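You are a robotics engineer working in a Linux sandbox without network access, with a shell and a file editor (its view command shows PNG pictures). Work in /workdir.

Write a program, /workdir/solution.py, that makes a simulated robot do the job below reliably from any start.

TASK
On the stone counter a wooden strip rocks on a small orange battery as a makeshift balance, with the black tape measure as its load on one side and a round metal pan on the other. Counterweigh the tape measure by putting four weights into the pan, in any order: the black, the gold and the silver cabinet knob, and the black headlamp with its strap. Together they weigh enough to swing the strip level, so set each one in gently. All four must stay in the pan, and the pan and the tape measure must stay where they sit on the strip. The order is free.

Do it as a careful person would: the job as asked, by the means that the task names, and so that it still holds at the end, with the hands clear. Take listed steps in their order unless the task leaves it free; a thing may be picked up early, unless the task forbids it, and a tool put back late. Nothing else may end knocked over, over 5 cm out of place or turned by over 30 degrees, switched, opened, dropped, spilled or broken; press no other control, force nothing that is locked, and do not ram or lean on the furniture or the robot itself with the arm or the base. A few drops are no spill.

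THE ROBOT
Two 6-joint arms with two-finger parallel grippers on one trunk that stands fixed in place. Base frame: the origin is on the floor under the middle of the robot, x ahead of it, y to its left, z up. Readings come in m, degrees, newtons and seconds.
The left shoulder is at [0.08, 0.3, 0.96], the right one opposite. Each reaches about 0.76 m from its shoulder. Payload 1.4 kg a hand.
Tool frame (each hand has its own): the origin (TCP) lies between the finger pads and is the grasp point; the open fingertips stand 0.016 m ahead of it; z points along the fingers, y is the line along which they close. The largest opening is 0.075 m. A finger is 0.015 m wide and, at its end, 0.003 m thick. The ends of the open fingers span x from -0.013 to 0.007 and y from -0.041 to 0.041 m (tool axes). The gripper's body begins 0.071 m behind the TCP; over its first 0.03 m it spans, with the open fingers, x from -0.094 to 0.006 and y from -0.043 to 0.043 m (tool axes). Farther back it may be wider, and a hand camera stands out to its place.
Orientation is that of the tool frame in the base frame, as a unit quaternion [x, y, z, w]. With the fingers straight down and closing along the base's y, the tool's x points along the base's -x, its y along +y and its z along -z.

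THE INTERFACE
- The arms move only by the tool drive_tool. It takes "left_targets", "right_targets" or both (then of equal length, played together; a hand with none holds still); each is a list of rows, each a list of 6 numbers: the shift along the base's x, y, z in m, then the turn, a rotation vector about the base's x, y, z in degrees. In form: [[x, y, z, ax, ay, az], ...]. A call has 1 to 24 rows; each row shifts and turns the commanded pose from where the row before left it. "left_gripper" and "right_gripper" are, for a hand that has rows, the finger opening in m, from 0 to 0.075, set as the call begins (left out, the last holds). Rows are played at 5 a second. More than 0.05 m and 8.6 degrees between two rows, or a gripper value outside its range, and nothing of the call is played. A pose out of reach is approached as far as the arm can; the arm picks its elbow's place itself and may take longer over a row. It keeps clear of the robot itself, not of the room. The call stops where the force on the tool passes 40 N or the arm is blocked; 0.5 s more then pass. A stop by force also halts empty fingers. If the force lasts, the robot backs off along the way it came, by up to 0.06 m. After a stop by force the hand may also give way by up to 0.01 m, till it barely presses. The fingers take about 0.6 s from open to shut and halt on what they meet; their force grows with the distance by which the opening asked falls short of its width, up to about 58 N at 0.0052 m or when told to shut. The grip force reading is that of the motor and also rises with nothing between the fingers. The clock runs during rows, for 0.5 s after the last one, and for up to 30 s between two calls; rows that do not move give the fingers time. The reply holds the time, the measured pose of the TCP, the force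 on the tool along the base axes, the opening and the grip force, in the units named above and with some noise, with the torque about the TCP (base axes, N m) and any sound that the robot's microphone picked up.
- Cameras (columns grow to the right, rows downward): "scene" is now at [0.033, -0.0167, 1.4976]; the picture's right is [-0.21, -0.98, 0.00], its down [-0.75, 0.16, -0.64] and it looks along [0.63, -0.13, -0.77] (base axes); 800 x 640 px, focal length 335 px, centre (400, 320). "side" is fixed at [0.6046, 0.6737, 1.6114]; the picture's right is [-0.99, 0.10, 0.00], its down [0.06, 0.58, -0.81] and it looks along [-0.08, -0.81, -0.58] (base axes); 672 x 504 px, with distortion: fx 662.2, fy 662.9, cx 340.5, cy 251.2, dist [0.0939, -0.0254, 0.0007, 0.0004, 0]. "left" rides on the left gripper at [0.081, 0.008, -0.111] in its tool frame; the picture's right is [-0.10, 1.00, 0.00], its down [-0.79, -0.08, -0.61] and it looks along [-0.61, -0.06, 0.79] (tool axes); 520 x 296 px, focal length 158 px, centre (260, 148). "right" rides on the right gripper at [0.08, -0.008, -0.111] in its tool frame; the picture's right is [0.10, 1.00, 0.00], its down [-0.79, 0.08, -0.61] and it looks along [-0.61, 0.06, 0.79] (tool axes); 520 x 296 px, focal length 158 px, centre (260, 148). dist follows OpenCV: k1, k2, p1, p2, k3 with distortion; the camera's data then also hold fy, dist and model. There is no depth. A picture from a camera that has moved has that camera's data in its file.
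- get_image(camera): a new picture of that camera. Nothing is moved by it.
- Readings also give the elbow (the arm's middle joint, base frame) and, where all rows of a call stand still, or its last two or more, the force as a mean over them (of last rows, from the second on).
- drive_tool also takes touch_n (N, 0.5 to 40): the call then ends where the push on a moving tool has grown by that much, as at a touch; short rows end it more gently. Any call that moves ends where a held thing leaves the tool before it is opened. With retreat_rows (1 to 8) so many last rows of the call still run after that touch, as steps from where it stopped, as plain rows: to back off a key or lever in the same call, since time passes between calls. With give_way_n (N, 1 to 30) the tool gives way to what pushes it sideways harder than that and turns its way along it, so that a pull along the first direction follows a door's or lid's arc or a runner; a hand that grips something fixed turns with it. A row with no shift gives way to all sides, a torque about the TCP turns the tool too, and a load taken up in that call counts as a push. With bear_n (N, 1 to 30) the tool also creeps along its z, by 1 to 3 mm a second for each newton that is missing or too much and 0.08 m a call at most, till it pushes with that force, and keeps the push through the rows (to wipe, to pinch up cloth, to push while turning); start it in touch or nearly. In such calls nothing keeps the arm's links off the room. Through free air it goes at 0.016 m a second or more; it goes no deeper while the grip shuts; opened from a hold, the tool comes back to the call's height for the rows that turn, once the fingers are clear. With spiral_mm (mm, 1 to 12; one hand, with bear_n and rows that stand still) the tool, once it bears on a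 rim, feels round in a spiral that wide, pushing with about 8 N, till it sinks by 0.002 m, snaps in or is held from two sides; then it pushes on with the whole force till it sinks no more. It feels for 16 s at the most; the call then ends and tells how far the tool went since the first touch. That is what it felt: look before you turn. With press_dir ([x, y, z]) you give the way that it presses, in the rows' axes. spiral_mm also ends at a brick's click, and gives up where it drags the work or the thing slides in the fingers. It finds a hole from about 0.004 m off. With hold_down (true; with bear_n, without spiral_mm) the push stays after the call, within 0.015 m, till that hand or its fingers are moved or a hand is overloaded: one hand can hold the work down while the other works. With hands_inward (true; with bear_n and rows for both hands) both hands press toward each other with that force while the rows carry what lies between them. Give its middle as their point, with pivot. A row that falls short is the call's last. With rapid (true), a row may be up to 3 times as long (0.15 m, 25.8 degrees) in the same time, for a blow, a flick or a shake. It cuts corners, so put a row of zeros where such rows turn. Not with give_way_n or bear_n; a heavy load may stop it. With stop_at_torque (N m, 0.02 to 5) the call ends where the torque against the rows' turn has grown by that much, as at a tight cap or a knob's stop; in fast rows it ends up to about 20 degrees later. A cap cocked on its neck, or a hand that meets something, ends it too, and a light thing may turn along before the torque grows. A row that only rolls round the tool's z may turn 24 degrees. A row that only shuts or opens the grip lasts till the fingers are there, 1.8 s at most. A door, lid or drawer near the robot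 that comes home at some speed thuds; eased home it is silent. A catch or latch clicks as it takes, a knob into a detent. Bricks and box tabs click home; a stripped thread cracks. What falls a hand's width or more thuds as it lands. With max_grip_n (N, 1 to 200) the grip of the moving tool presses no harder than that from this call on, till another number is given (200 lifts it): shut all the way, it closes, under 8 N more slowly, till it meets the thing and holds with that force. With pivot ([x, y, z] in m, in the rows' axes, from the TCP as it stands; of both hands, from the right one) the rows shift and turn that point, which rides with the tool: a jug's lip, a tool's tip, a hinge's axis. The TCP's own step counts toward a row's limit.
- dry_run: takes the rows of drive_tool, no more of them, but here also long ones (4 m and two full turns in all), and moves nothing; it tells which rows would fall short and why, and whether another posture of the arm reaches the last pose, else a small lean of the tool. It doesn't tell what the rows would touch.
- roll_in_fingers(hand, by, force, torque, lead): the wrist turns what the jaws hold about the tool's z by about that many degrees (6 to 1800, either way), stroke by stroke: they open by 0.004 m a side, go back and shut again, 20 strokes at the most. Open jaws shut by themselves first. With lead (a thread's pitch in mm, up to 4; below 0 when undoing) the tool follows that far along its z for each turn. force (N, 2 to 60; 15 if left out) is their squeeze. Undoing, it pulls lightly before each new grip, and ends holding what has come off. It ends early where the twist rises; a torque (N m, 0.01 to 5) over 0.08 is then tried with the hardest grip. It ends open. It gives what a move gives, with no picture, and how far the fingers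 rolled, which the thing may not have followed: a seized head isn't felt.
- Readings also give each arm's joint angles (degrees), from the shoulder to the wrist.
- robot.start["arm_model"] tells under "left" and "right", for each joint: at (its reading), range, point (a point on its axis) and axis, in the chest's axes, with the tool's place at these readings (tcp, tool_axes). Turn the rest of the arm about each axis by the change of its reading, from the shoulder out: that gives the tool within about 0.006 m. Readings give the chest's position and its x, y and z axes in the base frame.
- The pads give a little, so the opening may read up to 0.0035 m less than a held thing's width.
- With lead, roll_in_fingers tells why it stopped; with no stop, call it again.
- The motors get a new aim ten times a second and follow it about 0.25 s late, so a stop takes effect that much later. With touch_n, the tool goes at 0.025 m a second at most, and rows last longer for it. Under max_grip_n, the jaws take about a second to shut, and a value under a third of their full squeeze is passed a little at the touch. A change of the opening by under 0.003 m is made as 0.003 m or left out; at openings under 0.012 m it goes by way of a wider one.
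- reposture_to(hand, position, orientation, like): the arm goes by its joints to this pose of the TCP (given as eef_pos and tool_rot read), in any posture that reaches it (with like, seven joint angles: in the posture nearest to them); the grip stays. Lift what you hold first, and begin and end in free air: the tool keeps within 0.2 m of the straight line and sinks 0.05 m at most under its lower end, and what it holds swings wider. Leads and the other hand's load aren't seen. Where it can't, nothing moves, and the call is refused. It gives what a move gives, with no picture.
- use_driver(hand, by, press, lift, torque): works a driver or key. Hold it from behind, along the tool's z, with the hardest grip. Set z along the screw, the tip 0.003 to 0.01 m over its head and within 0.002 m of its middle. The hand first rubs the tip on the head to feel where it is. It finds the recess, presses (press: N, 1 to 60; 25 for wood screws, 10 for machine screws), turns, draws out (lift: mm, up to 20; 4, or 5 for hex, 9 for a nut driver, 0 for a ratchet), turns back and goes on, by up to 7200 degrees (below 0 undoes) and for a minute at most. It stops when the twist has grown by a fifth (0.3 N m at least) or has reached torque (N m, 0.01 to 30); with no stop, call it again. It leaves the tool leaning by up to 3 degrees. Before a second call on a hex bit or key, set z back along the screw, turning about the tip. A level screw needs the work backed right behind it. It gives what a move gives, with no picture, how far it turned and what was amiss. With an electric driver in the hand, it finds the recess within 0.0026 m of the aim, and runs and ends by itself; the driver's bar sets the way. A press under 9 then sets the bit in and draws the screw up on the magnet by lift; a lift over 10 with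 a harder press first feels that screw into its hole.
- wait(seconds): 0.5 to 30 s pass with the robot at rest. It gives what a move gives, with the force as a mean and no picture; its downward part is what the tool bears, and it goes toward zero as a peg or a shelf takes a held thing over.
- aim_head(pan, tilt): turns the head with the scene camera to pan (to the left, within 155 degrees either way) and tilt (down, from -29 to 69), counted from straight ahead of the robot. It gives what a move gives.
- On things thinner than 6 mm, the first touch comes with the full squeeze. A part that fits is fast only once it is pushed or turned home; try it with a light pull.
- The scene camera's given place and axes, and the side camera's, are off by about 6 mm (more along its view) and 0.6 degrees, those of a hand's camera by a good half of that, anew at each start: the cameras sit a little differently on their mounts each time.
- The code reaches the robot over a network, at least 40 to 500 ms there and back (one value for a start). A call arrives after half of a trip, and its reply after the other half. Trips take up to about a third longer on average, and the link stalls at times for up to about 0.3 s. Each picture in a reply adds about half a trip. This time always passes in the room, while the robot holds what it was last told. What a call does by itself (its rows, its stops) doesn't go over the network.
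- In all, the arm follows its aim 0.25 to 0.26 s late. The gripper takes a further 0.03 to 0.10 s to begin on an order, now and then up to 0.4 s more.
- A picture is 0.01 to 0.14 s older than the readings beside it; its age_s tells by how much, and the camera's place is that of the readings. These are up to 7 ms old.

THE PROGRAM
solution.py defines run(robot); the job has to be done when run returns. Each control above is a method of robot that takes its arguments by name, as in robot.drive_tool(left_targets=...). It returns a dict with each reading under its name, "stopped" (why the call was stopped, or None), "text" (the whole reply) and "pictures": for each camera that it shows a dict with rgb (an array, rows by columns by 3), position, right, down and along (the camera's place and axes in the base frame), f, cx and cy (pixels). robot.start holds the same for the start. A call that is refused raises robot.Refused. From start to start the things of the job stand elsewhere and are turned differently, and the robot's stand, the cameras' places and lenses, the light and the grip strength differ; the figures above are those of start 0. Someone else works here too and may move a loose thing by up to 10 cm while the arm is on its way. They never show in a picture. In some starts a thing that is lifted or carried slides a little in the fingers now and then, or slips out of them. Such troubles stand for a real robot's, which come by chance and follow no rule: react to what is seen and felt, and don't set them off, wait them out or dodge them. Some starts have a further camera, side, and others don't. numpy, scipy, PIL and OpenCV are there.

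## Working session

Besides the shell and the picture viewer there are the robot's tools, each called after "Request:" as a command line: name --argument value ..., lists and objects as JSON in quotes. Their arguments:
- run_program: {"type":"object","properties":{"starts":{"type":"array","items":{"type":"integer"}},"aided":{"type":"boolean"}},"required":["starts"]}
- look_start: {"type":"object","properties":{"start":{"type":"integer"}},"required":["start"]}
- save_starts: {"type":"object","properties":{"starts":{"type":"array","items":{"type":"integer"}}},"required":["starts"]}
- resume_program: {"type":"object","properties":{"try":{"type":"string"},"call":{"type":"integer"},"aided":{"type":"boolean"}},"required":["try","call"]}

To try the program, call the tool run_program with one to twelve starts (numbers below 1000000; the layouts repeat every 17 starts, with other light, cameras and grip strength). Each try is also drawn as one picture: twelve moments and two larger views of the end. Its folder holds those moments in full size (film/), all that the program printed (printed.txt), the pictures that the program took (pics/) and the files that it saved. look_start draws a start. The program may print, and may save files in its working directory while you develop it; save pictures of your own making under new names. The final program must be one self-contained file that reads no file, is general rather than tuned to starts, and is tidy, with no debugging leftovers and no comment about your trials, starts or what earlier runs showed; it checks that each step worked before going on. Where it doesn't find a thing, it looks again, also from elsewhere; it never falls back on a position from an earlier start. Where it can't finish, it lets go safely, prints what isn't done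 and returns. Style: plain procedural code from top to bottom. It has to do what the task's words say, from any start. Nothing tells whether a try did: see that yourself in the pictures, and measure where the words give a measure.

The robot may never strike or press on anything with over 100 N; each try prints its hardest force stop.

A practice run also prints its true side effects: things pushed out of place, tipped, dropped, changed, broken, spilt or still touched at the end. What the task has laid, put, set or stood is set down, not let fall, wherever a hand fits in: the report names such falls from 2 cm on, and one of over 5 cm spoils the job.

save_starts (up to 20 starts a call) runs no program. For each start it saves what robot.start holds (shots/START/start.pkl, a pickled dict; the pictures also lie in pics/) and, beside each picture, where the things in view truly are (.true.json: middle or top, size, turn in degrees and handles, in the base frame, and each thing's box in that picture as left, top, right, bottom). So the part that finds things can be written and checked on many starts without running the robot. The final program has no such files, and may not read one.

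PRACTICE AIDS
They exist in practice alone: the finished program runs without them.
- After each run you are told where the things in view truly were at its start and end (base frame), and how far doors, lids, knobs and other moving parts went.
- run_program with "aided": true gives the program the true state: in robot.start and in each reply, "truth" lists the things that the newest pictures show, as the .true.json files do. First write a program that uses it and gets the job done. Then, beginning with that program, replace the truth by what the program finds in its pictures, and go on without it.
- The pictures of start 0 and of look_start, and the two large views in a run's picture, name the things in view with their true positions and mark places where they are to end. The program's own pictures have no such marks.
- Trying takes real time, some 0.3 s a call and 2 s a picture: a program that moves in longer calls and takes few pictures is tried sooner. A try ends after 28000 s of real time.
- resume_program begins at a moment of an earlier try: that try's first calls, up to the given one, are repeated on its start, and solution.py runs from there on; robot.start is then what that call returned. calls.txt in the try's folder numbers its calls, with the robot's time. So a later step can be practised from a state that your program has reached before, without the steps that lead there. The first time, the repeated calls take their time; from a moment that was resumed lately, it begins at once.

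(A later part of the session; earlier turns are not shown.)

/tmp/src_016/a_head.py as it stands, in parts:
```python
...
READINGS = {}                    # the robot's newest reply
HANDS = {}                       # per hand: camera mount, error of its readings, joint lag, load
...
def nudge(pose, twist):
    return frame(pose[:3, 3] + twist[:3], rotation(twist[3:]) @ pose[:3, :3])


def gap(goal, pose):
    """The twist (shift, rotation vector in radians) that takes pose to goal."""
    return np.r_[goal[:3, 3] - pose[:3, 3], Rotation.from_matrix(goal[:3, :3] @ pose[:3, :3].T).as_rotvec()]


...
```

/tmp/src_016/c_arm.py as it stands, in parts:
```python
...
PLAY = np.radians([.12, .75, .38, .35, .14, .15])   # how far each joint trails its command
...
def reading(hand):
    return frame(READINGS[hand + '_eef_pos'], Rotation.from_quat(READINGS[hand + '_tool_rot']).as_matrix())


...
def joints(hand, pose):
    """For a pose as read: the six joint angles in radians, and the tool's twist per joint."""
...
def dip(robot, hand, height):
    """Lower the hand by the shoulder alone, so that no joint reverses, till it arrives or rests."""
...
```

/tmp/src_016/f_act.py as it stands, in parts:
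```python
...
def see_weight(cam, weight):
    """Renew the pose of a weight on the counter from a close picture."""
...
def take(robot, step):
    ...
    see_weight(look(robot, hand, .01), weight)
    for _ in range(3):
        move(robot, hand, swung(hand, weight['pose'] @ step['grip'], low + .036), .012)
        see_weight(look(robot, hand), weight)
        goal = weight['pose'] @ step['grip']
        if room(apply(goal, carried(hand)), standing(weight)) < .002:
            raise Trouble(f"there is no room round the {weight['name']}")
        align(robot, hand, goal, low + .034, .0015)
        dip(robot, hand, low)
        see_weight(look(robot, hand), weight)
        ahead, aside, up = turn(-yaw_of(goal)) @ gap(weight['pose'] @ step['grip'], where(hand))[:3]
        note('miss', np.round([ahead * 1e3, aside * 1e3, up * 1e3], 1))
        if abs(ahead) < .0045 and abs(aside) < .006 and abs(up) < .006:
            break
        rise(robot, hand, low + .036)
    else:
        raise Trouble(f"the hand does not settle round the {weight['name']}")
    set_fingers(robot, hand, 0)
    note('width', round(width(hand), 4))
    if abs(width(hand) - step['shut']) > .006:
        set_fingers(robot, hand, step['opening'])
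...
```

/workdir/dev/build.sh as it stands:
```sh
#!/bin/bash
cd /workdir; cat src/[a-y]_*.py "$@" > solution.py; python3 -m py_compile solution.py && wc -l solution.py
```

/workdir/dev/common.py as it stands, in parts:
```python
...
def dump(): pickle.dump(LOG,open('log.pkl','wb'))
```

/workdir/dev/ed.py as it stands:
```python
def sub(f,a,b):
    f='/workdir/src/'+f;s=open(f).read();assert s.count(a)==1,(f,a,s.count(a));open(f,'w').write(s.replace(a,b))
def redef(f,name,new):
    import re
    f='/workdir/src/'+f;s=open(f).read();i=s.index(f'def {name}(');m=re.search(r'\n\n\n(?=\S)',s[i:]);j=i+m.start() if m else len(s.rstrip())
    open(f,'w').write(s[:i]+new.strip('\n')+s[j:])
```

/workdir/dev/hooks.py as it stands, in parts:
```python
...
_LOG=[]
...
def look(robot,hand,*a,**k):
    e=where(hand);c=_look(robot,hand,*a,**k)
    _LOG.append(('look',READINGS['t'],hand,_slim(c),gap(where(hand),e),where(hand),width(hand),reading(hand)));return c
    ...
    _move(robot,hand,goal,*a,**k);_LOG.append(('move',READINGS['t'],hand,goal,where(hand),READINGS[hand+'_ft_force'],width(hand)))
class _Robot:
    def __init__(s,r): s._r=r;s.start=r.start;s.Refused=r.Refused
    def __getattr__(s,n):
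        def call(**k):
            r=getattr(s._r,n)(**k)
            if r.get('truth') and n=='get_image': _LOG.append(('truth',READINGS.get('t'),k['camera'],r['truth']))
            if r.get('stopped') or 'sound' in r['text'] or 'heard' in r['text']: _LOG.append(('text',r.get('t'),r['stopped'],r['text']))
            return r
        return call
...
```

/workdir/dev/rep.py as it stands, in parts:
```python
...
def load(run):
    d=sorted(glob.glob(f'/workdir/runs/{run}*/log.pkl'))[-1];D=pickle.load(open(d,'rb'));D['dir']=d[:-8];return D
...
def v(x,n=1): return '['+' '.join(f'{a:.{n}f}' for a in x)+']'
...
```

View /workdir/v/a.png

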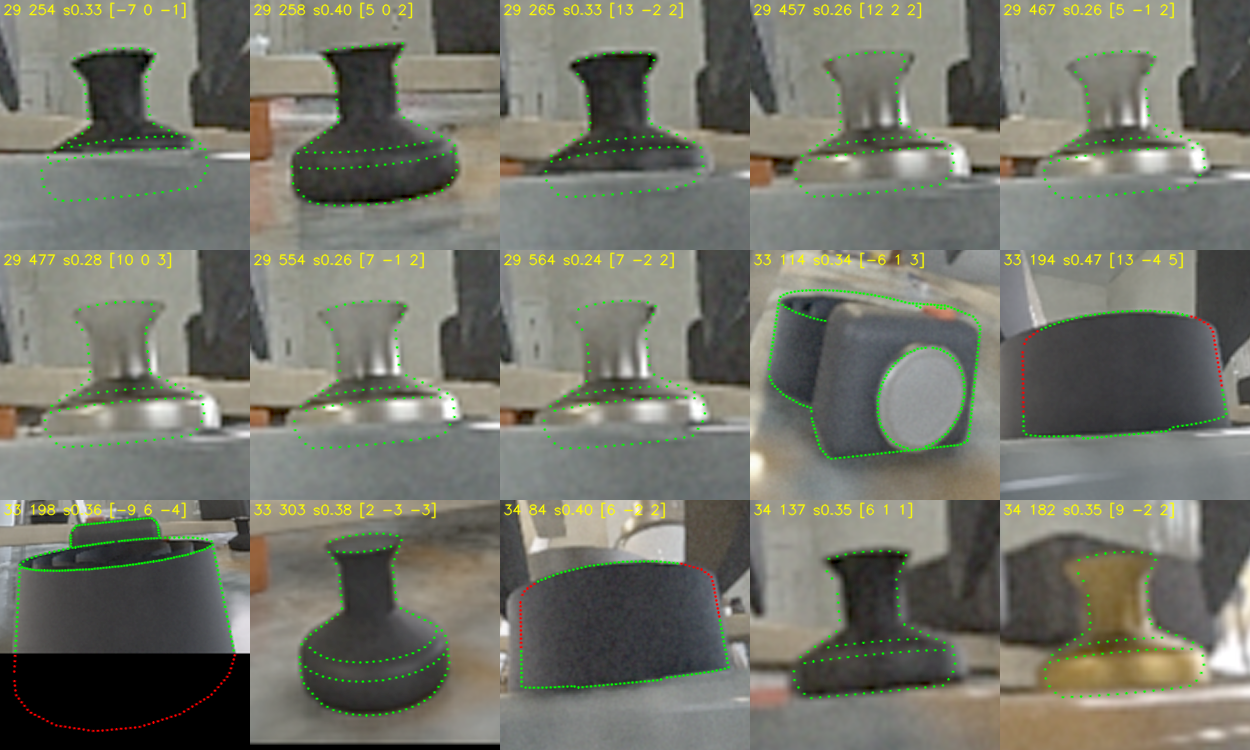

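```bash
cd /workdir; python3 dev/rep.py 016_start34 182 196 "look move note" | cut -c1-110; cat > dev/t37.py <<'E'
exec(open('/workdir/dev/rep.py').read().split("if __name__")[0])
R=[]
for d in sorted(glob.glob(f'/workdir/runs/{sys.argv[1]}/log.pkl')):
    run=d.split('/')[-2];D=load(run);prev={}
    for e in D['log']:
        if e[0]=='look': prev[e[2]]=e[5]
        if e[0]=='move':
            if e[2] in prev: w=gap(e[3],prev[e[2]])[:3]*1e3;R.append((norm(w),w[2],*(gap(e[4],e[3])[:3]*1e3),int(run[-2:]),e[1]))
            prev[e[2]]=e[4]
R=np.array(R)
for name,m in (('long',R[:,0]>60),('mid',(R[:,0]<=60)&(R[:,0]>8)),('short',R[:,0]<=8)):
    print(name,m.sum(),'z',v(np.percentile(R[m,4],[0,1,10,50,90,99,100])),'xy',v(np.percentile(norm(R[m,2:4],axis=1),[50,90,99,100])),[f'{r[5]:.0f}:{r[6]:.0f}({r[1]:.0f},{r[4]:.0f})' for r in R[m] if r[4]<-9 and r[1]<3][:12])
E
python3 dev/t37.py "015_*"; python3 dev/t37.py "016_*"
```

```text
182     move l [598 -144 941] [0.0 0.3 -2.3] [-5.2, 4.8, 0.0]
182 look l 0 [0.0 0.0 0.0 0.0 0.0 0.0] at [598 -144 941] h-41 t67 w40.6
182 NOTE miss [ 8.3 -2.5  4.3]
185     move l [594 -138 976] [-0.0 1.1 -3.3] [12.0, -9.6, 0.5]
186     move l [600 -145 981] [1.5 1.3 1.3] [-10.7, 9.7, -1.6]
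186 look l 64 [4.0 -3.1 2.3 -0.0 -0.1 0.4] at [604 -149 983] h-41 t70 w40.6
189     move l [599 -146 974] [0.5 0.1 -6.6] [8.4, -6.7, 0.5]
191     move l [598 -145 965] [-0.6 0.6 10.0] [-2.7, 1.9, 1.0]
192     move l [597 -145 947] [-0.0 -0.4 -4.7] [-11.9, 10.2, -1.5]
193     move l [596 -145 947] [-0.9 -0.6 3.5] [5.4, -4.5, 1.5]
195     move l [597 -144 928] [0.8 1.0 -15.8] [2.5, -1.8, 1.1]
195 look l 0 [0.0 0.0 0.0 0.0 0.0 0.0] at [597 -144 928] h-41 t66 w40.6
195 NOTE miss [ 7.3 -1.2 19.1]
long 442 z [-19.7 -11.0 -5.3 0.6 8.4 17.6 24.2] xy [2.9 6.5 9.3 11.5] ['23:283(-56,-11)', '24:314(-71,-11)', '26:201(-132,-11)', '26:514(-11,-13)', '27:328(-10,-11)', '28:302(-0,-9)']
mid 563 z [-44.6 -20.3 -6.5 0.1 4.8 11.5 15.1] xy [1.2 3.0 7.3 16.2] ['24:198(-18,-16)', '26:182(-26,-10)', '26:260(-22,-20)', '28:97(-9,-15)', '29:335(-14,-12)', '29:424(-26,-9)', '29:525(-23,-22)', '29:690(-32,-14)', '29:795(-19,-14)', '33:136(-15,-10)', '33:306(-17,-18)', '33:405(-15,-11)']
short 332 z [-13.1 -10.1 -2.8 0.1 3.1 6.8 11.0] xy [0.9 2.0 3.4 5.4] ['26:403(-2,-13)', '27:250(-5,-10)', '29:195(-7,-13)', '29:714(-4,-12)', '33:542(-4,-10)']
long 235 z [-9.3 -7.4 -3.6 1.8 7.8 11.7 17.0] xy [1.8 4.1 5.8 7.4] []
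mid 375 z [-16.0 -12.6 -5.3 0.3 4.5 10.0 12.1] xy [1.1 3.0 4.7 5.5] ['29:96(-12,-14)', '29:464(-10,-16)']
short 231 z [-15.8 -6.5 -3.5 -0.2 2.3 7.3 14.2] xy [0.7 1.7 2.6 3.0] ['34:195(-4,-16)']
```

```bash
cd /workdir; python3 - <<'E'
exec(open('/workdir/dev/ed.py').read())
sub('f_act.py','''        dip(robot, hand, low)
        see_weight(look(robot, hand), weight)
''','''        dip(robot, hand, low)
        cam = look(robot, hand)
        if cam['located']:
            see_weight(cam, weight)
''')
sub('../dev/hooks.py','class _Robot:','''_drive=drive
def drive(robot,hand,rows,**k):
    w=lambda:np.r_[READINGS[hand+'_ft_force'],READINGS[hand+'_moment']]
    a,w0,lag=reading(hand),w(),HANDS[hand]['lag'];_drive(robot,hand,rows,**k)
    _LOG.append(('drive',READINGS['t'],hand,a,reading(hand),np.sum(rows,0),len(rows),w0,w(),lag,bool(HANDS[hand]['load']),bool(k)))
class _Robot:''')
E
dev/build.sh dev/hooks.py
```

```text
1105 solution.py
```

Request:
run_program --starts '[35,36,37,38,39,40,41,42]' --aided true

```text
start 35: the program ran to its end; ended at 462 s after 211 calls; force stops 0; side effects: none; picture: runs/017_start35/film.png
truly, at the start (base frame, m): cabinet knob middle [0.554, -0.011, 0.928], turned -96.0 degrees; drain pan middle [0.66, 0.15, 0.98], turned -90.0 degrees; cabinet knob middle [0.551, -0.161, 0.928], turned 13.0 degrees; cabinet knob middle [0.529, -0.237, 0.928], turned -32.0 degrees; headlamp middle [0.557, 0.06, 0.933], turned -90.0 degrees; tape measure middle [0.66, -0.19, 0.953], turned -90.0 degrees; cap nut middle [0.722, 0.387, 0.919], turned -90.0 degrees; cap nut middle [0.731, 0.364, 0.919], turned -90.0 degrees; nine volt battery middle [0.66, -0.03, 0.923], turned 0.0 degrees; marked trim strip middle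 [0.66, -0.031, 0.939], turned -90.0 degrees; lamp bracket middle [0.801, 0.326, 0.935], turned -70.0 degrees
truly, at the end (base frame, m): cabinet knob middle [0.664, 0.17, 0.988], turned -81.0 degrees; drain pan middle [0.659, 0.153, 0.968], turned -89.0 degrees; cabinet knob middle [0.651, 0.133, 0.988], turned 39.0 degrees; cabinet knob middle [0.631, 0.159, 0.988], turned 2.0 degrees; headlamp middle [0.654, 0.152, 0.967], turned 76.0 degrees; tape measure middle [0.66, -0.189, 0.963], turned -90.0 degrees
Done: the weights are in the pan and the strip has swung level.

start 36: the program ran to its end; ended at 8230 s after 3423 calls; force stops 0; side effects: none; picture: runs/017_start36/film.png
truly, at the start (base frame, m): cabinet knob middle [0.541, 0.031, 0.928], turned 28.0 degrees; drain pan middle [0.66, 0.2, 0.98], turned -90.0 degrees; cabinet knob middle [0.557, -0.032, 0.928], turned 137.0 degrees; cabinet knob middle [0.582, -0.136, 0.928], turned -177.0 degrees; headlamp middle [0.554, 0.128, 0.933], turned 3.0 degrees; tape measure middle [0.66, -0.14, 0.953], turned -90.0 degrees; cap nut middle [0.731, 0.414, 0.919], turned -90.0 degrees; cap nut middle [0.722, 0.437, 0.919], turned -90.0 degrees; nine volt battery middle [0.66, 0.02, 0.923], turned 0.0 degrees; marked trim strip middle [0.66, 0.019, 0.939], turned -90.0 degrees; lamp bracket middle [0.801, 0.376, 0.935], turned -70.0 degrees
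truly, at the end (base frame, m): cabinet knob middle [0.56, -0.179, 0.928], turned 48.0 degrees; drain pan middle [0.66, 0.199, 0.98], turned -90.0 degrees; cabinet knob middle [0.565, -0.026, 0.928], turned 164.0 degrees; cabinet knob middle [0.582, -0.136, 0.928], turned -177.0 degrees; headlamp middle [0.574, 0.195, 0.933], turned 3.0 degrees; tape measure middle [0.66, -0.142, 0.953], turned -90.0 degrees; cap nut middle [0.722, 0.437, 0.919], turned -90.0 degrees; cap nut middle [0.731, 0.414, 0.919], turned -90.0 degrees
73 the headlamp is not seen where it was
1690 the grip missed the knob
Not done: the strip was not seen level; 0 of the 4 weights were set into the pan.

start 37: the program ran to its end; ended at 335 s after 170 calls; force stops 0; side effects: none; picture: runs/017_start37/film.png
truly, at the start (base frame, m): cabinet knob middle [0.48, -0.076, 0.928], turned -66.0 degrees; drain pan middle [0.61, 0.15, 0.98], turned -90.0 degrees; cabinet knob middle [0.551, -0.11, 0.928], turned 71.0 degrees; cabinet knob middle [0.506, -0.186, 0.928], turned 134.0 degrees; headlamp middle [0.513, 0.033, 0.933], turned -179.0 degrees; tape measure middle [0.61, -0.19, 0.953], turned -90.0 degrees; cap nut middle [0.672, 0.387, 0.919], turned -90.0 degrees; cap nut middle [0.681, 0.364, 0.919], turned -90.0 degrees; lamp bracket middle [0.751, 0.326, 0.935], turned -70.0 degrees; nine volt battery middle [0.61, -0.03, 0.923], turned 0.0 degrees; marked trim strip middle [0.61, -0.031, 0.939], turned -90.0 degrees
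truly, at the end (base frame, m): cabinet knob middle [0.619, 0.174, 0.989], turned -41.0 degrees; drain pan middle [0.613, 0.154, 0.968], turned -87.0 degrees; cabinet knob middle [0.605, 0.135, 0.988], turned 88.0 degrees; cabinet knob middle [0.584, 0.164, 0.989], turned 173.0 degrees; headlamp middle [0.61, 0.155, 0.968], turned 76.0 degrees; tape measure middle [0.61, -0.189, 0.962], turned -90.0 degrees; cap nut middle [0.672, 0.387, 0.919], turned -90.0 degrees; cap nut middle [0.681, 0.364, 0.919], turned -90.0 degrees
Done: the weights are in the pan and the strip has swung level.

start 38: the program ran to its end; ended at 403 s after 206 calls; force stops 0; side effects: none; picture: runs/017_start38/film.png
truly, at the start (base frame, m): cabinet knob middle [0.531, -0.039, 0.928], turned 35.0 degrees; drain pan middle [0.61, 0.15, 0.98], turned -90.0 degrees; cabinet knob middle [0.519, -0.146, 0.928], turned -37.0 degrees; cabinet knob middle [0.541, -0.215, 0.928], turned -93.0 degrees; headlamp middle [0.507, 0.06, 0.933], turned -90.0 degrees; tape measure middle [0.61, -0.19, 0.953], turned -90.0 degrees; cap nut middle [0.672, 0.387, 0.919], turned -90.0 degrees; cap nut middle [0.681, 0.364, 0.919], turned -90.0 degrees; lamp bracket middle [0.751, 0.326, 0.935], turned -70.0 degrees; nine volt battery middle [0.61, -0.03, 0.923], turned 0.0 degrees; marked trim strip middle [0.61, -0.031, 0.939], turned -90.0 degrees
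truly, at the end (base frame, m): cabinet knob middle [0.614, 0.173, 0.989], turned 58.0 degrees; drain pan middle [0.609, 0.153, 0.968], turned -90.0 degrees; cabinet knob middle [0.601, 0.134, 0.988], turned -11.0 degrees; cabinet knob middle [0.583, 0.162, 0.989], turned -45.0 degrees; headlamp middle [0.604, 0.155, 0.968], turned 76.0 degrees; tape measure middle [0.61, -0.189, 0.962], turned -90.0 degrees; cap nut middle [0.672, 0.387, 0.919], turned -90.0 degrees; cap nut middle [0.681, 0.364, 0.919], turned -90.0 degrees
truly, parts that move: pliers handle turns from 0 (shut) to 30 (open) degrees: 0 at the start, 0 to 0 on the way, 0 at the end
Done: the weights are in the pan and the strip has swung level.

start 39: the program ran to its end; ended at 398 s after 211 calls; force stops 0; side effects: none; picture: runs/017_start39/film.png
truly, at the start (base frame, m): cabinet knob middle [0.583, -0.075, 0.928], turned 63.0 degrees; drain pan middle [0.66, 0.15, 0.98], turned -90.0 degrees; cabinet knob middle [0.542, -0.134, 0.928], turned -33.0 degrees; cabinet knob middle [0.568, -0.265, 0.928], turned 146.0 degrees; headlamp middle [0.54, 0.086, 0.933], turned -80.0 degrees; tape measure middle [0.66, -0.19, 0.953], turned -90.0 degrees; nine volt battery middle [0.66, -0.03, 0.923], turned 0.0 degrees; marked trim strip middle [0.66, -0.031, 0.939], turned -90.0 degrees; lamp bracket middle [0.801, 0.326, 0.935], turned -70.0 degrees
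truly, at the end (base frame, m): cabinet knob middle [0.666, 0.174, 0.989], turned 80.0 degrees; drain pan middle [0.66, 0.152, 0.968], turned -90.0 degrees; cabinet knob middle [0.654, 0.132, 0.988], turned -7.0 degrees; cabinet knob middle [0.636, 0.159, 0.989], turned -167.0 degrees; headlamp middle [0.655, 0.152, 0.968], turned 77.0 degrees; tape measure middle [0.66, -0.189, 0.962], turned -90.0 degrees; cap nut middle [0.722, 0.387, 0.919], turned -90.0 degrees
truly, parts that move: pliers handle turns from 0 (shut) to 30 (open) degrees: 0 at the start, 0 to 0 on the way, 0 at the end
Done: the weights are in the pan and the strip has swung level.

start 40: the program ran to its end; ended at 428 s after 211 calls; force stops 0; side effects: none; picture: runs/017_start40/film.png
truly, at the start (base frame, m): cabinet knob middle [0.525, -0.059, 0.928], turned -77.0 degrees; drain pan middle [0.66, 0.15, 0.98], turned -90.0 degrees; cabinet knob middle [0.586, -0.08, 0.928], turned 121.0 degrees; cabinet knob middle [0.565, -0.274, 0.928], turned 168.0 degrees; headlamp middle [0.586, 0.03, 0.933], turned 5.0 degrees; tape measure middle [0.66, -0.19, 0.953], turned -90.0 degrees; nine volt battery middle [0.66, -0.03, 0.923], turned 0.0 degrees; marked trim strip middle [0.66, -0.031, 0.939], turned -90.0 degrees; lamp bracket middle [0.801, 0.326, 0.935], turned -70.0 degrees
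truly, at the end (base frame, m): cabinet knob middle [0.664, 0.169, 0.988], turned -51.0 degrees; drain pan middle [0.661, 0.153, 0.968], turned -90.0 degrees; cabinet knob middle [0.654, 0.131, 0.988], turned 136.0 degrees; cabinet knob middle [0.633, 0.158, 0.988], turned -149.0 degrees; headlamp middle [0.657, 0.154, 0.967], turned 79.0 degrees; tape measure middle [0.66, -0.189, 0.963], turned -90.0 degrees
truly, parts that move: pliers handle turns from 0 (shut) to 30 (open) degrees: 0 at the start, 0 to 0 on the way, 0 at the end
Done: the weights are in the pan and the strip has swung level.

start 41: the program ran to its end; ended at 656 s after 297 calls; force stops 0; side effects: none; picture: runs/017_start41/film.png
truly, at the start (base frame, m): cabinet knob middle [0.556, -0.008, 0.928], turned -167.0 degrees; drain pan middle [0.66, 0.15, 0.98], turned -90.0 degrees; cabinet knob middle [0.514, -0.123, 0.928], turned 76.0 degrees; cabinet knob middle [0.55, -0.18, 0.928], turned 78.0 degrees; headlamp middle [0.557, 0.06, 0.933], turned -90.0 degrees; tape measure middle [0.66, -0.19, 0.953], turned -90.0 degrees; cap nut middle [0.722, 0.387, 0.919], turned -90.0 degrees; cap nut middle [0.731, 0.364, 0.919], turned -90.0 degrees; nine volt battery middle [0.66, -0.03, 0.923], turned 0.0 degrees; marked trim strip middle [0.66, -0.031, 0.939], turned -90.0 degrees; lamp bracket middle [0.801, 0.326, 0.935], turned -70.0 degrees
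truly, at the end (base frame, m): cabinet knob middle [0.674, 0.169, 0.993], turned -152.0 degrees; drain pan middle [0.665, 0.149, 0.972], turned -89.0 degrees; cabinet knob middle [0.657, 0.132, 0.992], turned 102.0 degrees; cabinet knob middle [0.635, 0.159, 0.992], turned 105.0 degrees; headlamp middle [0.664, 0.15, 0.971], turned 77.0 degrees; tape measure middle [0.66, -0.189, 0.96], turned -90.0 degrees; cap nut middle [0.722, 0.387, 0.919], turned -90.0 degrees
94 the left hand was stopped: stopped in row 7 (left hand): the held thing left the tool; the commanded pose is now the measured one
178 the left hand was stopped: stopped in row 8 (left hand): the held thing left the tool; the commanded pose is now the measured one
312 the left hand does not come down
Done: the weights are in the pan and the strip has swung level.

start 42: the program ran to its end; ended at 347 s after 171 calls; force stops 0; side effects: none; picture: runs/017_start42/film.png
truly, at the start (base frame, m): cabinet knob middle [0.57, -0.031, 0.928], turned 83.0 degrees; drain pan middle [0.66, 0.15, 0.98], turned -90.0 degrees; cabinet knob middle [0.549, -0.165, 0.928], turned 17.0 degrees; cabinet knob middle [0.567, -0.305, 0.928], turned -41.0 degrees; headlamp middle [0.575, 0.04, 0.933], turned 82.0 degrees; tape measure middle [0.66, -0.19, 0.953], turned -90.0 degrees; cap nut middle [0.722, 0.387, 0.919], turned -90.0 degrees; cap nut middle [0.731, 0.364, 0.919], turned -90.0 degrees; nine volt battery middle [0.66, -0.03, 0.923], turned 0.0 degrees; marked trim strip middle [0.66, -0.031, 0.939], turned -90.0 degrees; lamp bracket middle [0.801, 0.326, 0.935], turned -70.0 degrees
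truly, at the end (base frame, m): cabinet knob middle [0.665, 0.17, 0.993], turned 99.0 degrees; drain pan middle [0.66, 0.152, 0.973], turned -90.0 degrees; cabinet knob middle [0.656, 0.129, 0.992], turned 43.0 degrees; cabinet knob middle [0.631, 0.156, 0.993], turned 6.0 degrees; headlamp middle [0.656, 0.151, 0.972], turned 78.0 degrees; tape measure middle [0.66, -0.189, 0.959], turned -90.0 degrees; cap nut middle [0.722, 0.387, 0.919], turned -90.0 degrees
truly, parts that move: pliers handle turns from 0 (shut) to 30 (open) degrees: 0 at the start, 0 to 0 on the way, 0 at the end
Done: the weights are in the pan and the strip has swung level.
```

```bash
cd /workdir; python3 dev/sum.py "017_start[34][1257890]" | cut -c1-260; cat > dev/t38.py <<'E'
exec(open('/workdir/dev/rep.py').read().split("if __name__")[0])
for d in sorted(glob.glob(f'/workdir/runs/{sys.argv[1]}/log.pkl')):
    if '36' in d: continue
    run=d.split('/')[-2];D=load(run);T=[e for e in D['log'] if e[0]=='truth' and e[2]=='scene'][-1];T0=[e for e in D['log'] if e[0]=='truth' and e[2]=='scene'][0][3]
    g=lambda T,n:[t for t in T if n in t['name']]
    b=g(T0,'battery')[0]['centre'][1];seq=[f"{t['tilt']:.1f}" for e in D['log'] if e[0]=='truth' and e[1]>=T[1] for t in g(e[3],'strip')]
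    y=lambda n:v([(t['centre'][1]-b)*1e3 for t in g(T[3],n)])
    print(run[4:],'tilt',seq[:1],seq[-1:],*[n+y(n) for n in('battery','strip','tape','pan','headlamp','knob')])
E
python3 dev/t38.py "01[67]_*"
```

```text
start35 Lh~Lh~LhLkLkRk~Lk rel xy2.3 z0.5..3.7 miss [3.1 3.1 4.0] fit k0.28 h0.28 p0.43 found 0.34/0.18 slope 0.34+0.09 pan [1 3 1] unloc 1/50 []
start37 Rh~LhLkLkLk rel xy2.6 z0.5..3.3 miss [2.5 2.9 1.7] fit k0.29 h0.27 p0.40 found 0.33/0.17 slope 0.35+0.09 pan [3 4 3] unloc 0/38 []
start38 Rh~LhLkLkRk~Lk rel xy2.5 z2.0..4.7 miss [2.6 4.1 4.4] fit k0.29 h0.28 p0.49 found 0.24/0.20 slope 0.35+0.09 pan [1 3 0] unloc 1/44 []
start39 Lh~Lh~LhLkLkRk~Lk rel xy2.3 z2.3..3.3 miss [2.5 3.6 2.0] fit k0.30 h0.31 p0.40 found 0.31/0.19 slope 0.32+0.06 pan [0 2 0] unloc 0/50 []
start40 Lh~LhLkLkRk~Lk rel xy1.8 z1.2..3.2 miss [5.4 1.9 2.2] fit k0.25 h0.32 p0.46 found 0.25/0.17 slope 0.30+0.09 pan [1 3 0] unloc 0/46 []
start41 Lh~Lh~Lh~Lh~Lh~LhLkLkLk rel xy3.3 z1.7..4.0 miss [2.4 2.5 3.9] fit k0.31 h0.21 p0.36 found 0.33/0.17 slope 0.38+0.06 pan [5 3 1] unloc 1/66 ['94 the commanded pose is now the measured one', '178 the commanded pose is now the measured one', '312 the lef
start42 LhLkLkRk~Lk rel xy2.7 z1.2..3.9 miss [2.0 1.5 2.1] fit k0.26 h0.29 p0.36 found 0.29/0.16 slope 0.30+0.00 pan [0 2 0] unloc 1/38 []Traceback (most recent call last):
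  File "/workdir/dev/t38.py", line 6, in <module>
    b=g(T0,'battery')[0]['centre'][1];seq=[f"{t['tilt']:.1f}" for e in D['log'] if e[0]=='truth' and e[1]>=T[1] for t in g(e[3],'strip')]
      ~~~~~~~~~~~~~~~^^^
IndexError: list index out of range
```

```bash
cd /workdir; python3 dev/rep.py 017_start41 280 345 "look move note fit truth headlamp" | cut -c1-110 | grep -v knob | head -32
```

```text
288     move l [570 268 990] [-0.7 -0.2 -3.3] [-8.3, -2.7, -4.0]
288 look l 272 [0.0 -1.1 -0.2 -0.0 0.2 0.2] at [570 267 990] h-61 t42 w74.4
288   fit see_weight HEADLAMP 0.26 [-0.1 -0.2 0.0 0.0 0.0 -1.8]
291     move l [570 268 965] [-1.4 -0.7 -9.6] [-9.0, -2.9, -1.6]
291 look l 327 [0.2 0.1 -1.0 0.1 0.2 0.0] at [570 268 964] h-63 t41 w74.4
291   fit see_weight HEADLAMP 0.29 [0.6 -1.0 0.0 0.0 0.0 -0.5]
295     move l [574 267 966] [2.0 -0.1 -3.0] [-4.5, -1.5, -2.7]
296     move l [569 267 968] [-3.3 -0.3 -1.1] [-0.7, -0.3, -1.6]
297     move l [575 267 970] [2.2 -0.4 0.5] [-2.4, -0.2, -1.4]
298     move l [569 268 968] [-3.3 0.8 -1.9] [-3.8, -0.9, -2.6]
299     move l [575 267 973] [3.0 -0.0 3.4] [-6.4, -1.6, -1.5]
300     move l [570 266 969] [-2.3 -1.0 -3.9] [5.0, 2.0, -0.7]
301     move l [575 268 974] [2.6 0.9 4.1] [-6.8, -1.6, -2.4]
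302     move l [570 269 969] [-2.4 1.2 -4.5] [-1.4, -1.1, -1.8]
304     move l [575 267 975] [2.2 -0.2 5.5] [-7.2, -1.2, -1.7]
305     move l [577 267 964] [2.1 -0.1 11.3] [1.1, 1.5, 4.3]
306     move l [578 265 961] [1.8 -2.1 13.3] [1.9, 1.4, 7.3]
307     move l [580 265 955] [1.6 -0.1 8.5] [-6.3, 2.0, 6.6]
309     move l [580 265 954] [0.7 0.3 9.8] [-4.7, 2.3, 11.2]
310     move l [580 265 952] [0.7 -0.0 8.6] [-10.8, 1.6, 10.9]
311     move l [580 265 951] [0.2 0.3 8.6] [-7.0, 2.3, 15.1]
312     move l [583 264 950] [3.7 -1.2 7.4] [-6.2, 1.0, 13.3]
312 NOTE TROUBLE the left hand does not come down
316     move l [582 263 957] [-14.6 -1.5 -44.9] [4.4, 1.7, 4.5]
318     move l [572 266 977] [-9.6 3.0 -25.1] [-1.5, 0.5, -2.5]
320     move l [570 267 1002] [0.1 0.8 -0.2] [1.0, 0.2, -2.4]
324     move l [298 474 1001] [1.9 -2.2 7.1] [-3.1, -2.5, -1.6]
324 TRUE headlamp [564 258 933 5 0]
329     move r [481 -153 1065] [2.1 -0.8 -0.0] [0.7, 0.3, -0.3]
329 look r 277 [-0.4 0.8 0.5 -0.0 0.0 -0.1] at [480 -152 1065] h10 t35 w75.0
332     move r [478 -222 1009] [0.7 -0.0 3.6] [1.0, 1.0, 1.7]
332 look r 147 [0.1 -0.3 -0.7 -0.1 -0.2 0.0] at [478 -222 1008] h10 t35 w75.0
```

```bash
cd /workdir; sed -i "s/b=g(T0,'battery')\[0\]\['centre'\]\[1\]/b=g(T0,'pan')[0]['centre'][1]-.18/; s/for n in('battery','strip',/for n in('strip',/" dev/t38.py; python3 dev/t38.py "01[67]_*"; python3 - <<'E'
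exec(open('/workdir/dev/rep.py').read().split("if __name__")[0])
for r in ('017_start42','017_start41','017_start40'):
  D=load(r);t0=[e[1] for e in D['log'] if e[0]=='note' and e[2][0]=='release'][-1]
  print(r,t0,[(round(e[1]),t['centre'][2],t['tilt']) for e in D['log'] if e[0]=='truth' and e[1]>t0-20 for t in e[3] if t['name']=='drain pan'])
E
```

```text
start24 tilt ['0.0'] ['0.0'] strip[] tape[-159.0] pan[182.0] headlamp[182.0] knob[201.0 162.0 187.0]
start29 tilt ['1.0'] ['1.0'] strip[] tape[-159.0] pan[183.0] headlamp[181.0] knob[203.0 166.0 192.0]
start30 tilt ['1.0'] ['1.0'] strip[] tape[-159.0] pan[182.0] headlamp[183.0] knob[204.0 165.0 192.0]
start32 tilt ['1.0'] ['1.0'] strip[] tape[-159.0] pan[182.0] headlamp[183.0] knob[206.0 164.0 190.0]
start33 tilt ['1.0'] ['1.0'] strip[] tape[-159.0] pan[182.0] headlamp[185.0] knob[206.0 163.0 191.0]
start34 tilt ['1.0'] ['1.0'] strip[] tape[-159.0] pan[182.0] headlamp[183.0] knob[207.0 165.0 192.0]
start35 tilt ['0.0'] ['0.0'] strip[] tape[-159.0] pan[183.0] headlamp[182.0] knob[200.0 163.0 189.0]
start37 tilt ['1.0'] ['1.0'] strip[] tape[-159.0] pan[184.0] headlamp[185.0] knob[204.0 165.0 194.0]
start38 tilt ['1.0'] ['1.0'] strip[] tape[-159.0] pan[183.0] headlamp[185.0] knob[203.0 164.0 192.0]
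start39 tilt ['1.0'] ['1.0'] strip[] tape[-159.0] pan[182.0] headlamp[182.0] knob[204.0 162.0 189.0]
start40 tilt ['0.0'] ['0.0'] strip[] tape[-159.0] pan[183.0] headlamp[184.0] knob[199.0 161.0 188.0]
start41 tilt ['2.0'] ['2.0'] strip[] tape[-159.0] pan[179.0] headlamp[180.0] knob[199.0 162.0 189.0]
start42 tilt ['2.0'] ['2.0'] strip[] tape[-159.0] pan[182.0] headlamp[181.0] knob[200.0 159.0 186.0]
017_start42 279.5 [(262, 0.98, 4), (266, 0.98, 4), (271, 0.98, 4), (291, 0.973, 2), (296, 0.973, 2), (298, 0.973, 2), (306, 0.973, 2), (310, 0.973, 2)]
017_start41 587.2 [(570, 0.98, 4), (575, 0.98, 4), (580, 0.98, 4), (599, 0.972, 2), (604, 0.972, 2), (606, 0.972, 2), (615, 0.972, 2), (618, 0.972, 2)]
017_start40 358.4 [(339, 0.98, 4), (343, 0.98, 4), (348, 0.98, 4), (370, 0.968, 0), (375, 0.968, 0), (378, 0.968, 0), (386, 0.968, 0), (390, 0.968, 0)]
```

```bash
cd /workdir; cat > dev/t39.py <<'E'
exec(open('/workdir/dev/rep.py').read().split("if __name__")[0])
R=[]
for d in sorted(glob.glob('/workdir/runs/017_*/log.pkl')):
    D=pickle.load(open(d,'rb'));n=0
    for e in D['log']:
        if e[0]=='drive' and not e[11] and e[3][0,3]>.42 and n<250:
            _,t,h,a,b,rows,cnt,w0,w1,lag,load,_=e;qa,J=joints(h,a);qb,Jb=joints(h,b)
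            c=joints(h,nudge(a,rows*np.repeat([1,np.pi/180],3)))[0]
            R.append((int(d[-10:-8]),norm(rows[:3]),load,np.degrees(c-qa),np.degrees(qb-qa),J.T@w0,Jb.T@w1,np.degrees(lag)));n+=1
pickle.dump(R,open('/tmp/drives.pkl','wb'))
run,L,load,cmd,act,t0,t1,lag=[np.array(x) for x in zip(*R)];m=L<.05;print(m.sum())
for j in range(6):
    y=(cmd-act)[m,j];x=(t1-t0)[m,j];k=(x@y)/(x@x);kk=(y@y)/(x@y)
    mv=m&(abs(act[:,j])>.4*np.degrees(PLAY[j])+.1)
    up,dn=t1[mv&(act[:,j]>0),j],t1[mv&(act[:,j]<0),j]
    print(j,f'deg/Nm {k:.2f} {kk:.2f} corr {np.corrcoef(x,y)[0,1]:.2f} sd cmd-act {y.std():.2f} resid {(y-k*x).std():.2f} | tau moving+ {up.mean():.2f}±{up.std():.2f} moving- {dn.mean():.2f}±{dn.std():.2f}', 'half by run',v([(np.median(t1[mv&(act[:,j]>0)&(run==r),j])-np.median(t1[mv&(act[:,j]<0)&(run==r),j]))/2 for r in np.unique(run)],2))
E
python3 dev/t39.py
```

```text
796
0 deg/Nm -0.05 -1.11 corr -0.21 sd cmd-act 0.14 resid 0.13 | tau moving+ -0.26±0.46 moving- 0.10±0.50 half by run [-0.17 -0.19 -0.42 -0.12 -0.14 -0.03 -0.11 -0.10]
1 deg/Nm -0.09 -4.78 corr -0.14 sd cmd-act 0.91 resid 0.90 | tau moving+ 0.18±1.07 moving- 0.50±1.05 half by run [-0.37 0.28 0.20 0.03 -0.60 -0.17 -0.66 -0.63]
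2 deg/Nm -0.11 -0.75 corr -0.38 sd cmd-act 0.66 resid 0.62 | tau moving+ -0.16±1.76 moving- 1.22±1.54 half by run [-0.77 -1.03 -1.08 -1.23 -1.07 -1.10 -0.53 -0.82]
3 deg/Nm 0.04 2.19 corr 0.13 sd cmd-act 0.51 resid 0.51 | tau moving+ 0.76±1.22 moving- 0.01±1.40 half by run [0.37 0.49 0.49 0.92 0.01 0.34 0.19 0.53]
4 deg/Nm 0.00 4639.57 corr -0.00 sd cmd-act 0.27 resid 0.27 | tau moving+ 0.01±0.13 moving- -0.07±0.20 half by run [0.06 -0.01 0.05 0.03 -0.01 0.03 0.03 0.04]
5 deg/Nm -0.52 -5.96 corr -0.29 sd cmd-act 0.22 resid 0.21 | tau moving+ -0.07±0.10 moving- 0.02±0.16 half by run [-0.04 -0.04 -0.05 -0.04 -0.04 -0.04 -0.04 -0.05]
```

```bash
cd /workdir; cat > dev/t40.py <<'E'
exec(open('/workdir/dev/lib.py').read())
R=pickle.load(open('/tmp/drives.pkl','rb'));run,L,load,cmd,act,t0,t1,lag=[np.array(x) for x in zip(*R)];P=np.degrees(PLAY)
for j in range(6):
    m=(L<.05);s=np.sign(act[:,j]);mv=m&(abs(act[:,j])>.1);rev=mv&(lag[:,j]*s<-.8*P[j]);same=mv&(lag[:,j]*s>.8*P[j]);d=(cmd-act)[:,j]*s
    print(j,f'2P={2*P[j]:.2f} rev n{rev.sum()}',v(np.percentile(d[rev],[5,25,50,75,95]),2),'same',v(np.percentile(d[same],[5,25,50,75,95]),2),'by run',v([np.median(d[rev&(run==r)]) for r in np.unique(run)],2))
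# shoulder: dependence on direction and on the elbow's move
for j in (1,2):
  for sg in (1,-1):
    m=(L<.05)&(act[:,j]*sg>.1)&(abs(lag[:,j])>.8*P[j]);X=np.c_[np.ones(len(L)),lag[:,j]*sg<0,act[:,j]*sg,(cmd-act)[:,3-j]*sg,(cmd-act)[:,3]*sg][m];y=((cmd-act)[:,j]*sg)[m];c=np.linalg.lstsq(X,y,rcond=None)[0]
    print(j,sg,m.sum(),v(c,2),f'{(y-X@c).std():.2f}')
E
python3 dev/t40.py
```

```text
Traceback (most recent call last):
  File "/workdir/dev/t40.py", line 5, in <module>
    print(j,f'2P={2*P[j]:.2f} rev n{rev.sum()}',v(np.percentile(d[rev],[5,25,50,75,95]),2),'same',v(np.percentile(d[same],[5,25,50,75,95]),2),'by run',v([np.median(d[rev&(run==r)]) for r in np.unique(run)],2))
                                                ^
NameError: name 'v' is not defined. Did you mean: 'mv'?
```

```bash
cd /workdir; sed -i "1s|.*|exec(open('/workdir/dev/rep.py').read().split(\"if __name__\")[0])|" dev/t40.py; python3 dev/t40.py
```

```text
0 2P=0.24 rev n182 [-0.19 -0.07 0.14 0.22 0.37] same [-0.25 -0.13 -0.10 0.00 0.17] by run [0.15 0.07 0.07 0.10 0.09 0.15 0.16 0.14]
1 2P=1.50 rev n198 [0.95 1.41 1.59 1.78 2.11] same [-0.54 -0.22 -0.04 0.14 0.49] by run [1.39 1.60 1.73 1.54 1.56 1.61 1.58 1.63]
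2 2P=0.76 rev n259 [-0.56 -0.21 0.08 0.69 1.38] same [-1.33 -0.65 -0.31 -0.13 0.86] by run [0.02 0.08 0.59 -0.18 -0.11 0.36 0.34 -0.16]
3 2P=0.70 rev n316 [-0.55 -0.26 -0.10 0.50 0.89] same [-1.00 -0.52 -0.29 -0.14 0.30] by run [-0.21 -0.08 0.27 -0.22 -0.10 -0.10 -0.12 -0.01]
4 2P=0.28 rev n225 [-0.31 -0.16 -0.07 0.21 0.54] same [-0.54 -0.28 -0.17 -0.11 0.15] by run [-0.01 -0.07 0.13 -0.12 -0.11 0.02 -0.03 -0.10]
5 2P=0.30 rev n141 [-0.20 -0.11 0.14 0.29 0.77] same [-0.46 -0.21 -0.13 -0.00 0.23] by run [-0.11 0.05 0.18 0.11 0.11 0.15 0.24 -0.04]
1 1 514 [0.05 1.54 -0.08 -0.07 0.35] 0.28
1 -1 186 [0.04 1.48 -0.03 -0.01 0.26] 0.40
2 1 261 [-0.09 0.23 0.00 -0.18 -0.78] 0.44
2 -1 323 [-0.25 0.39 0.10 0.08 -0.88] 0.46
```

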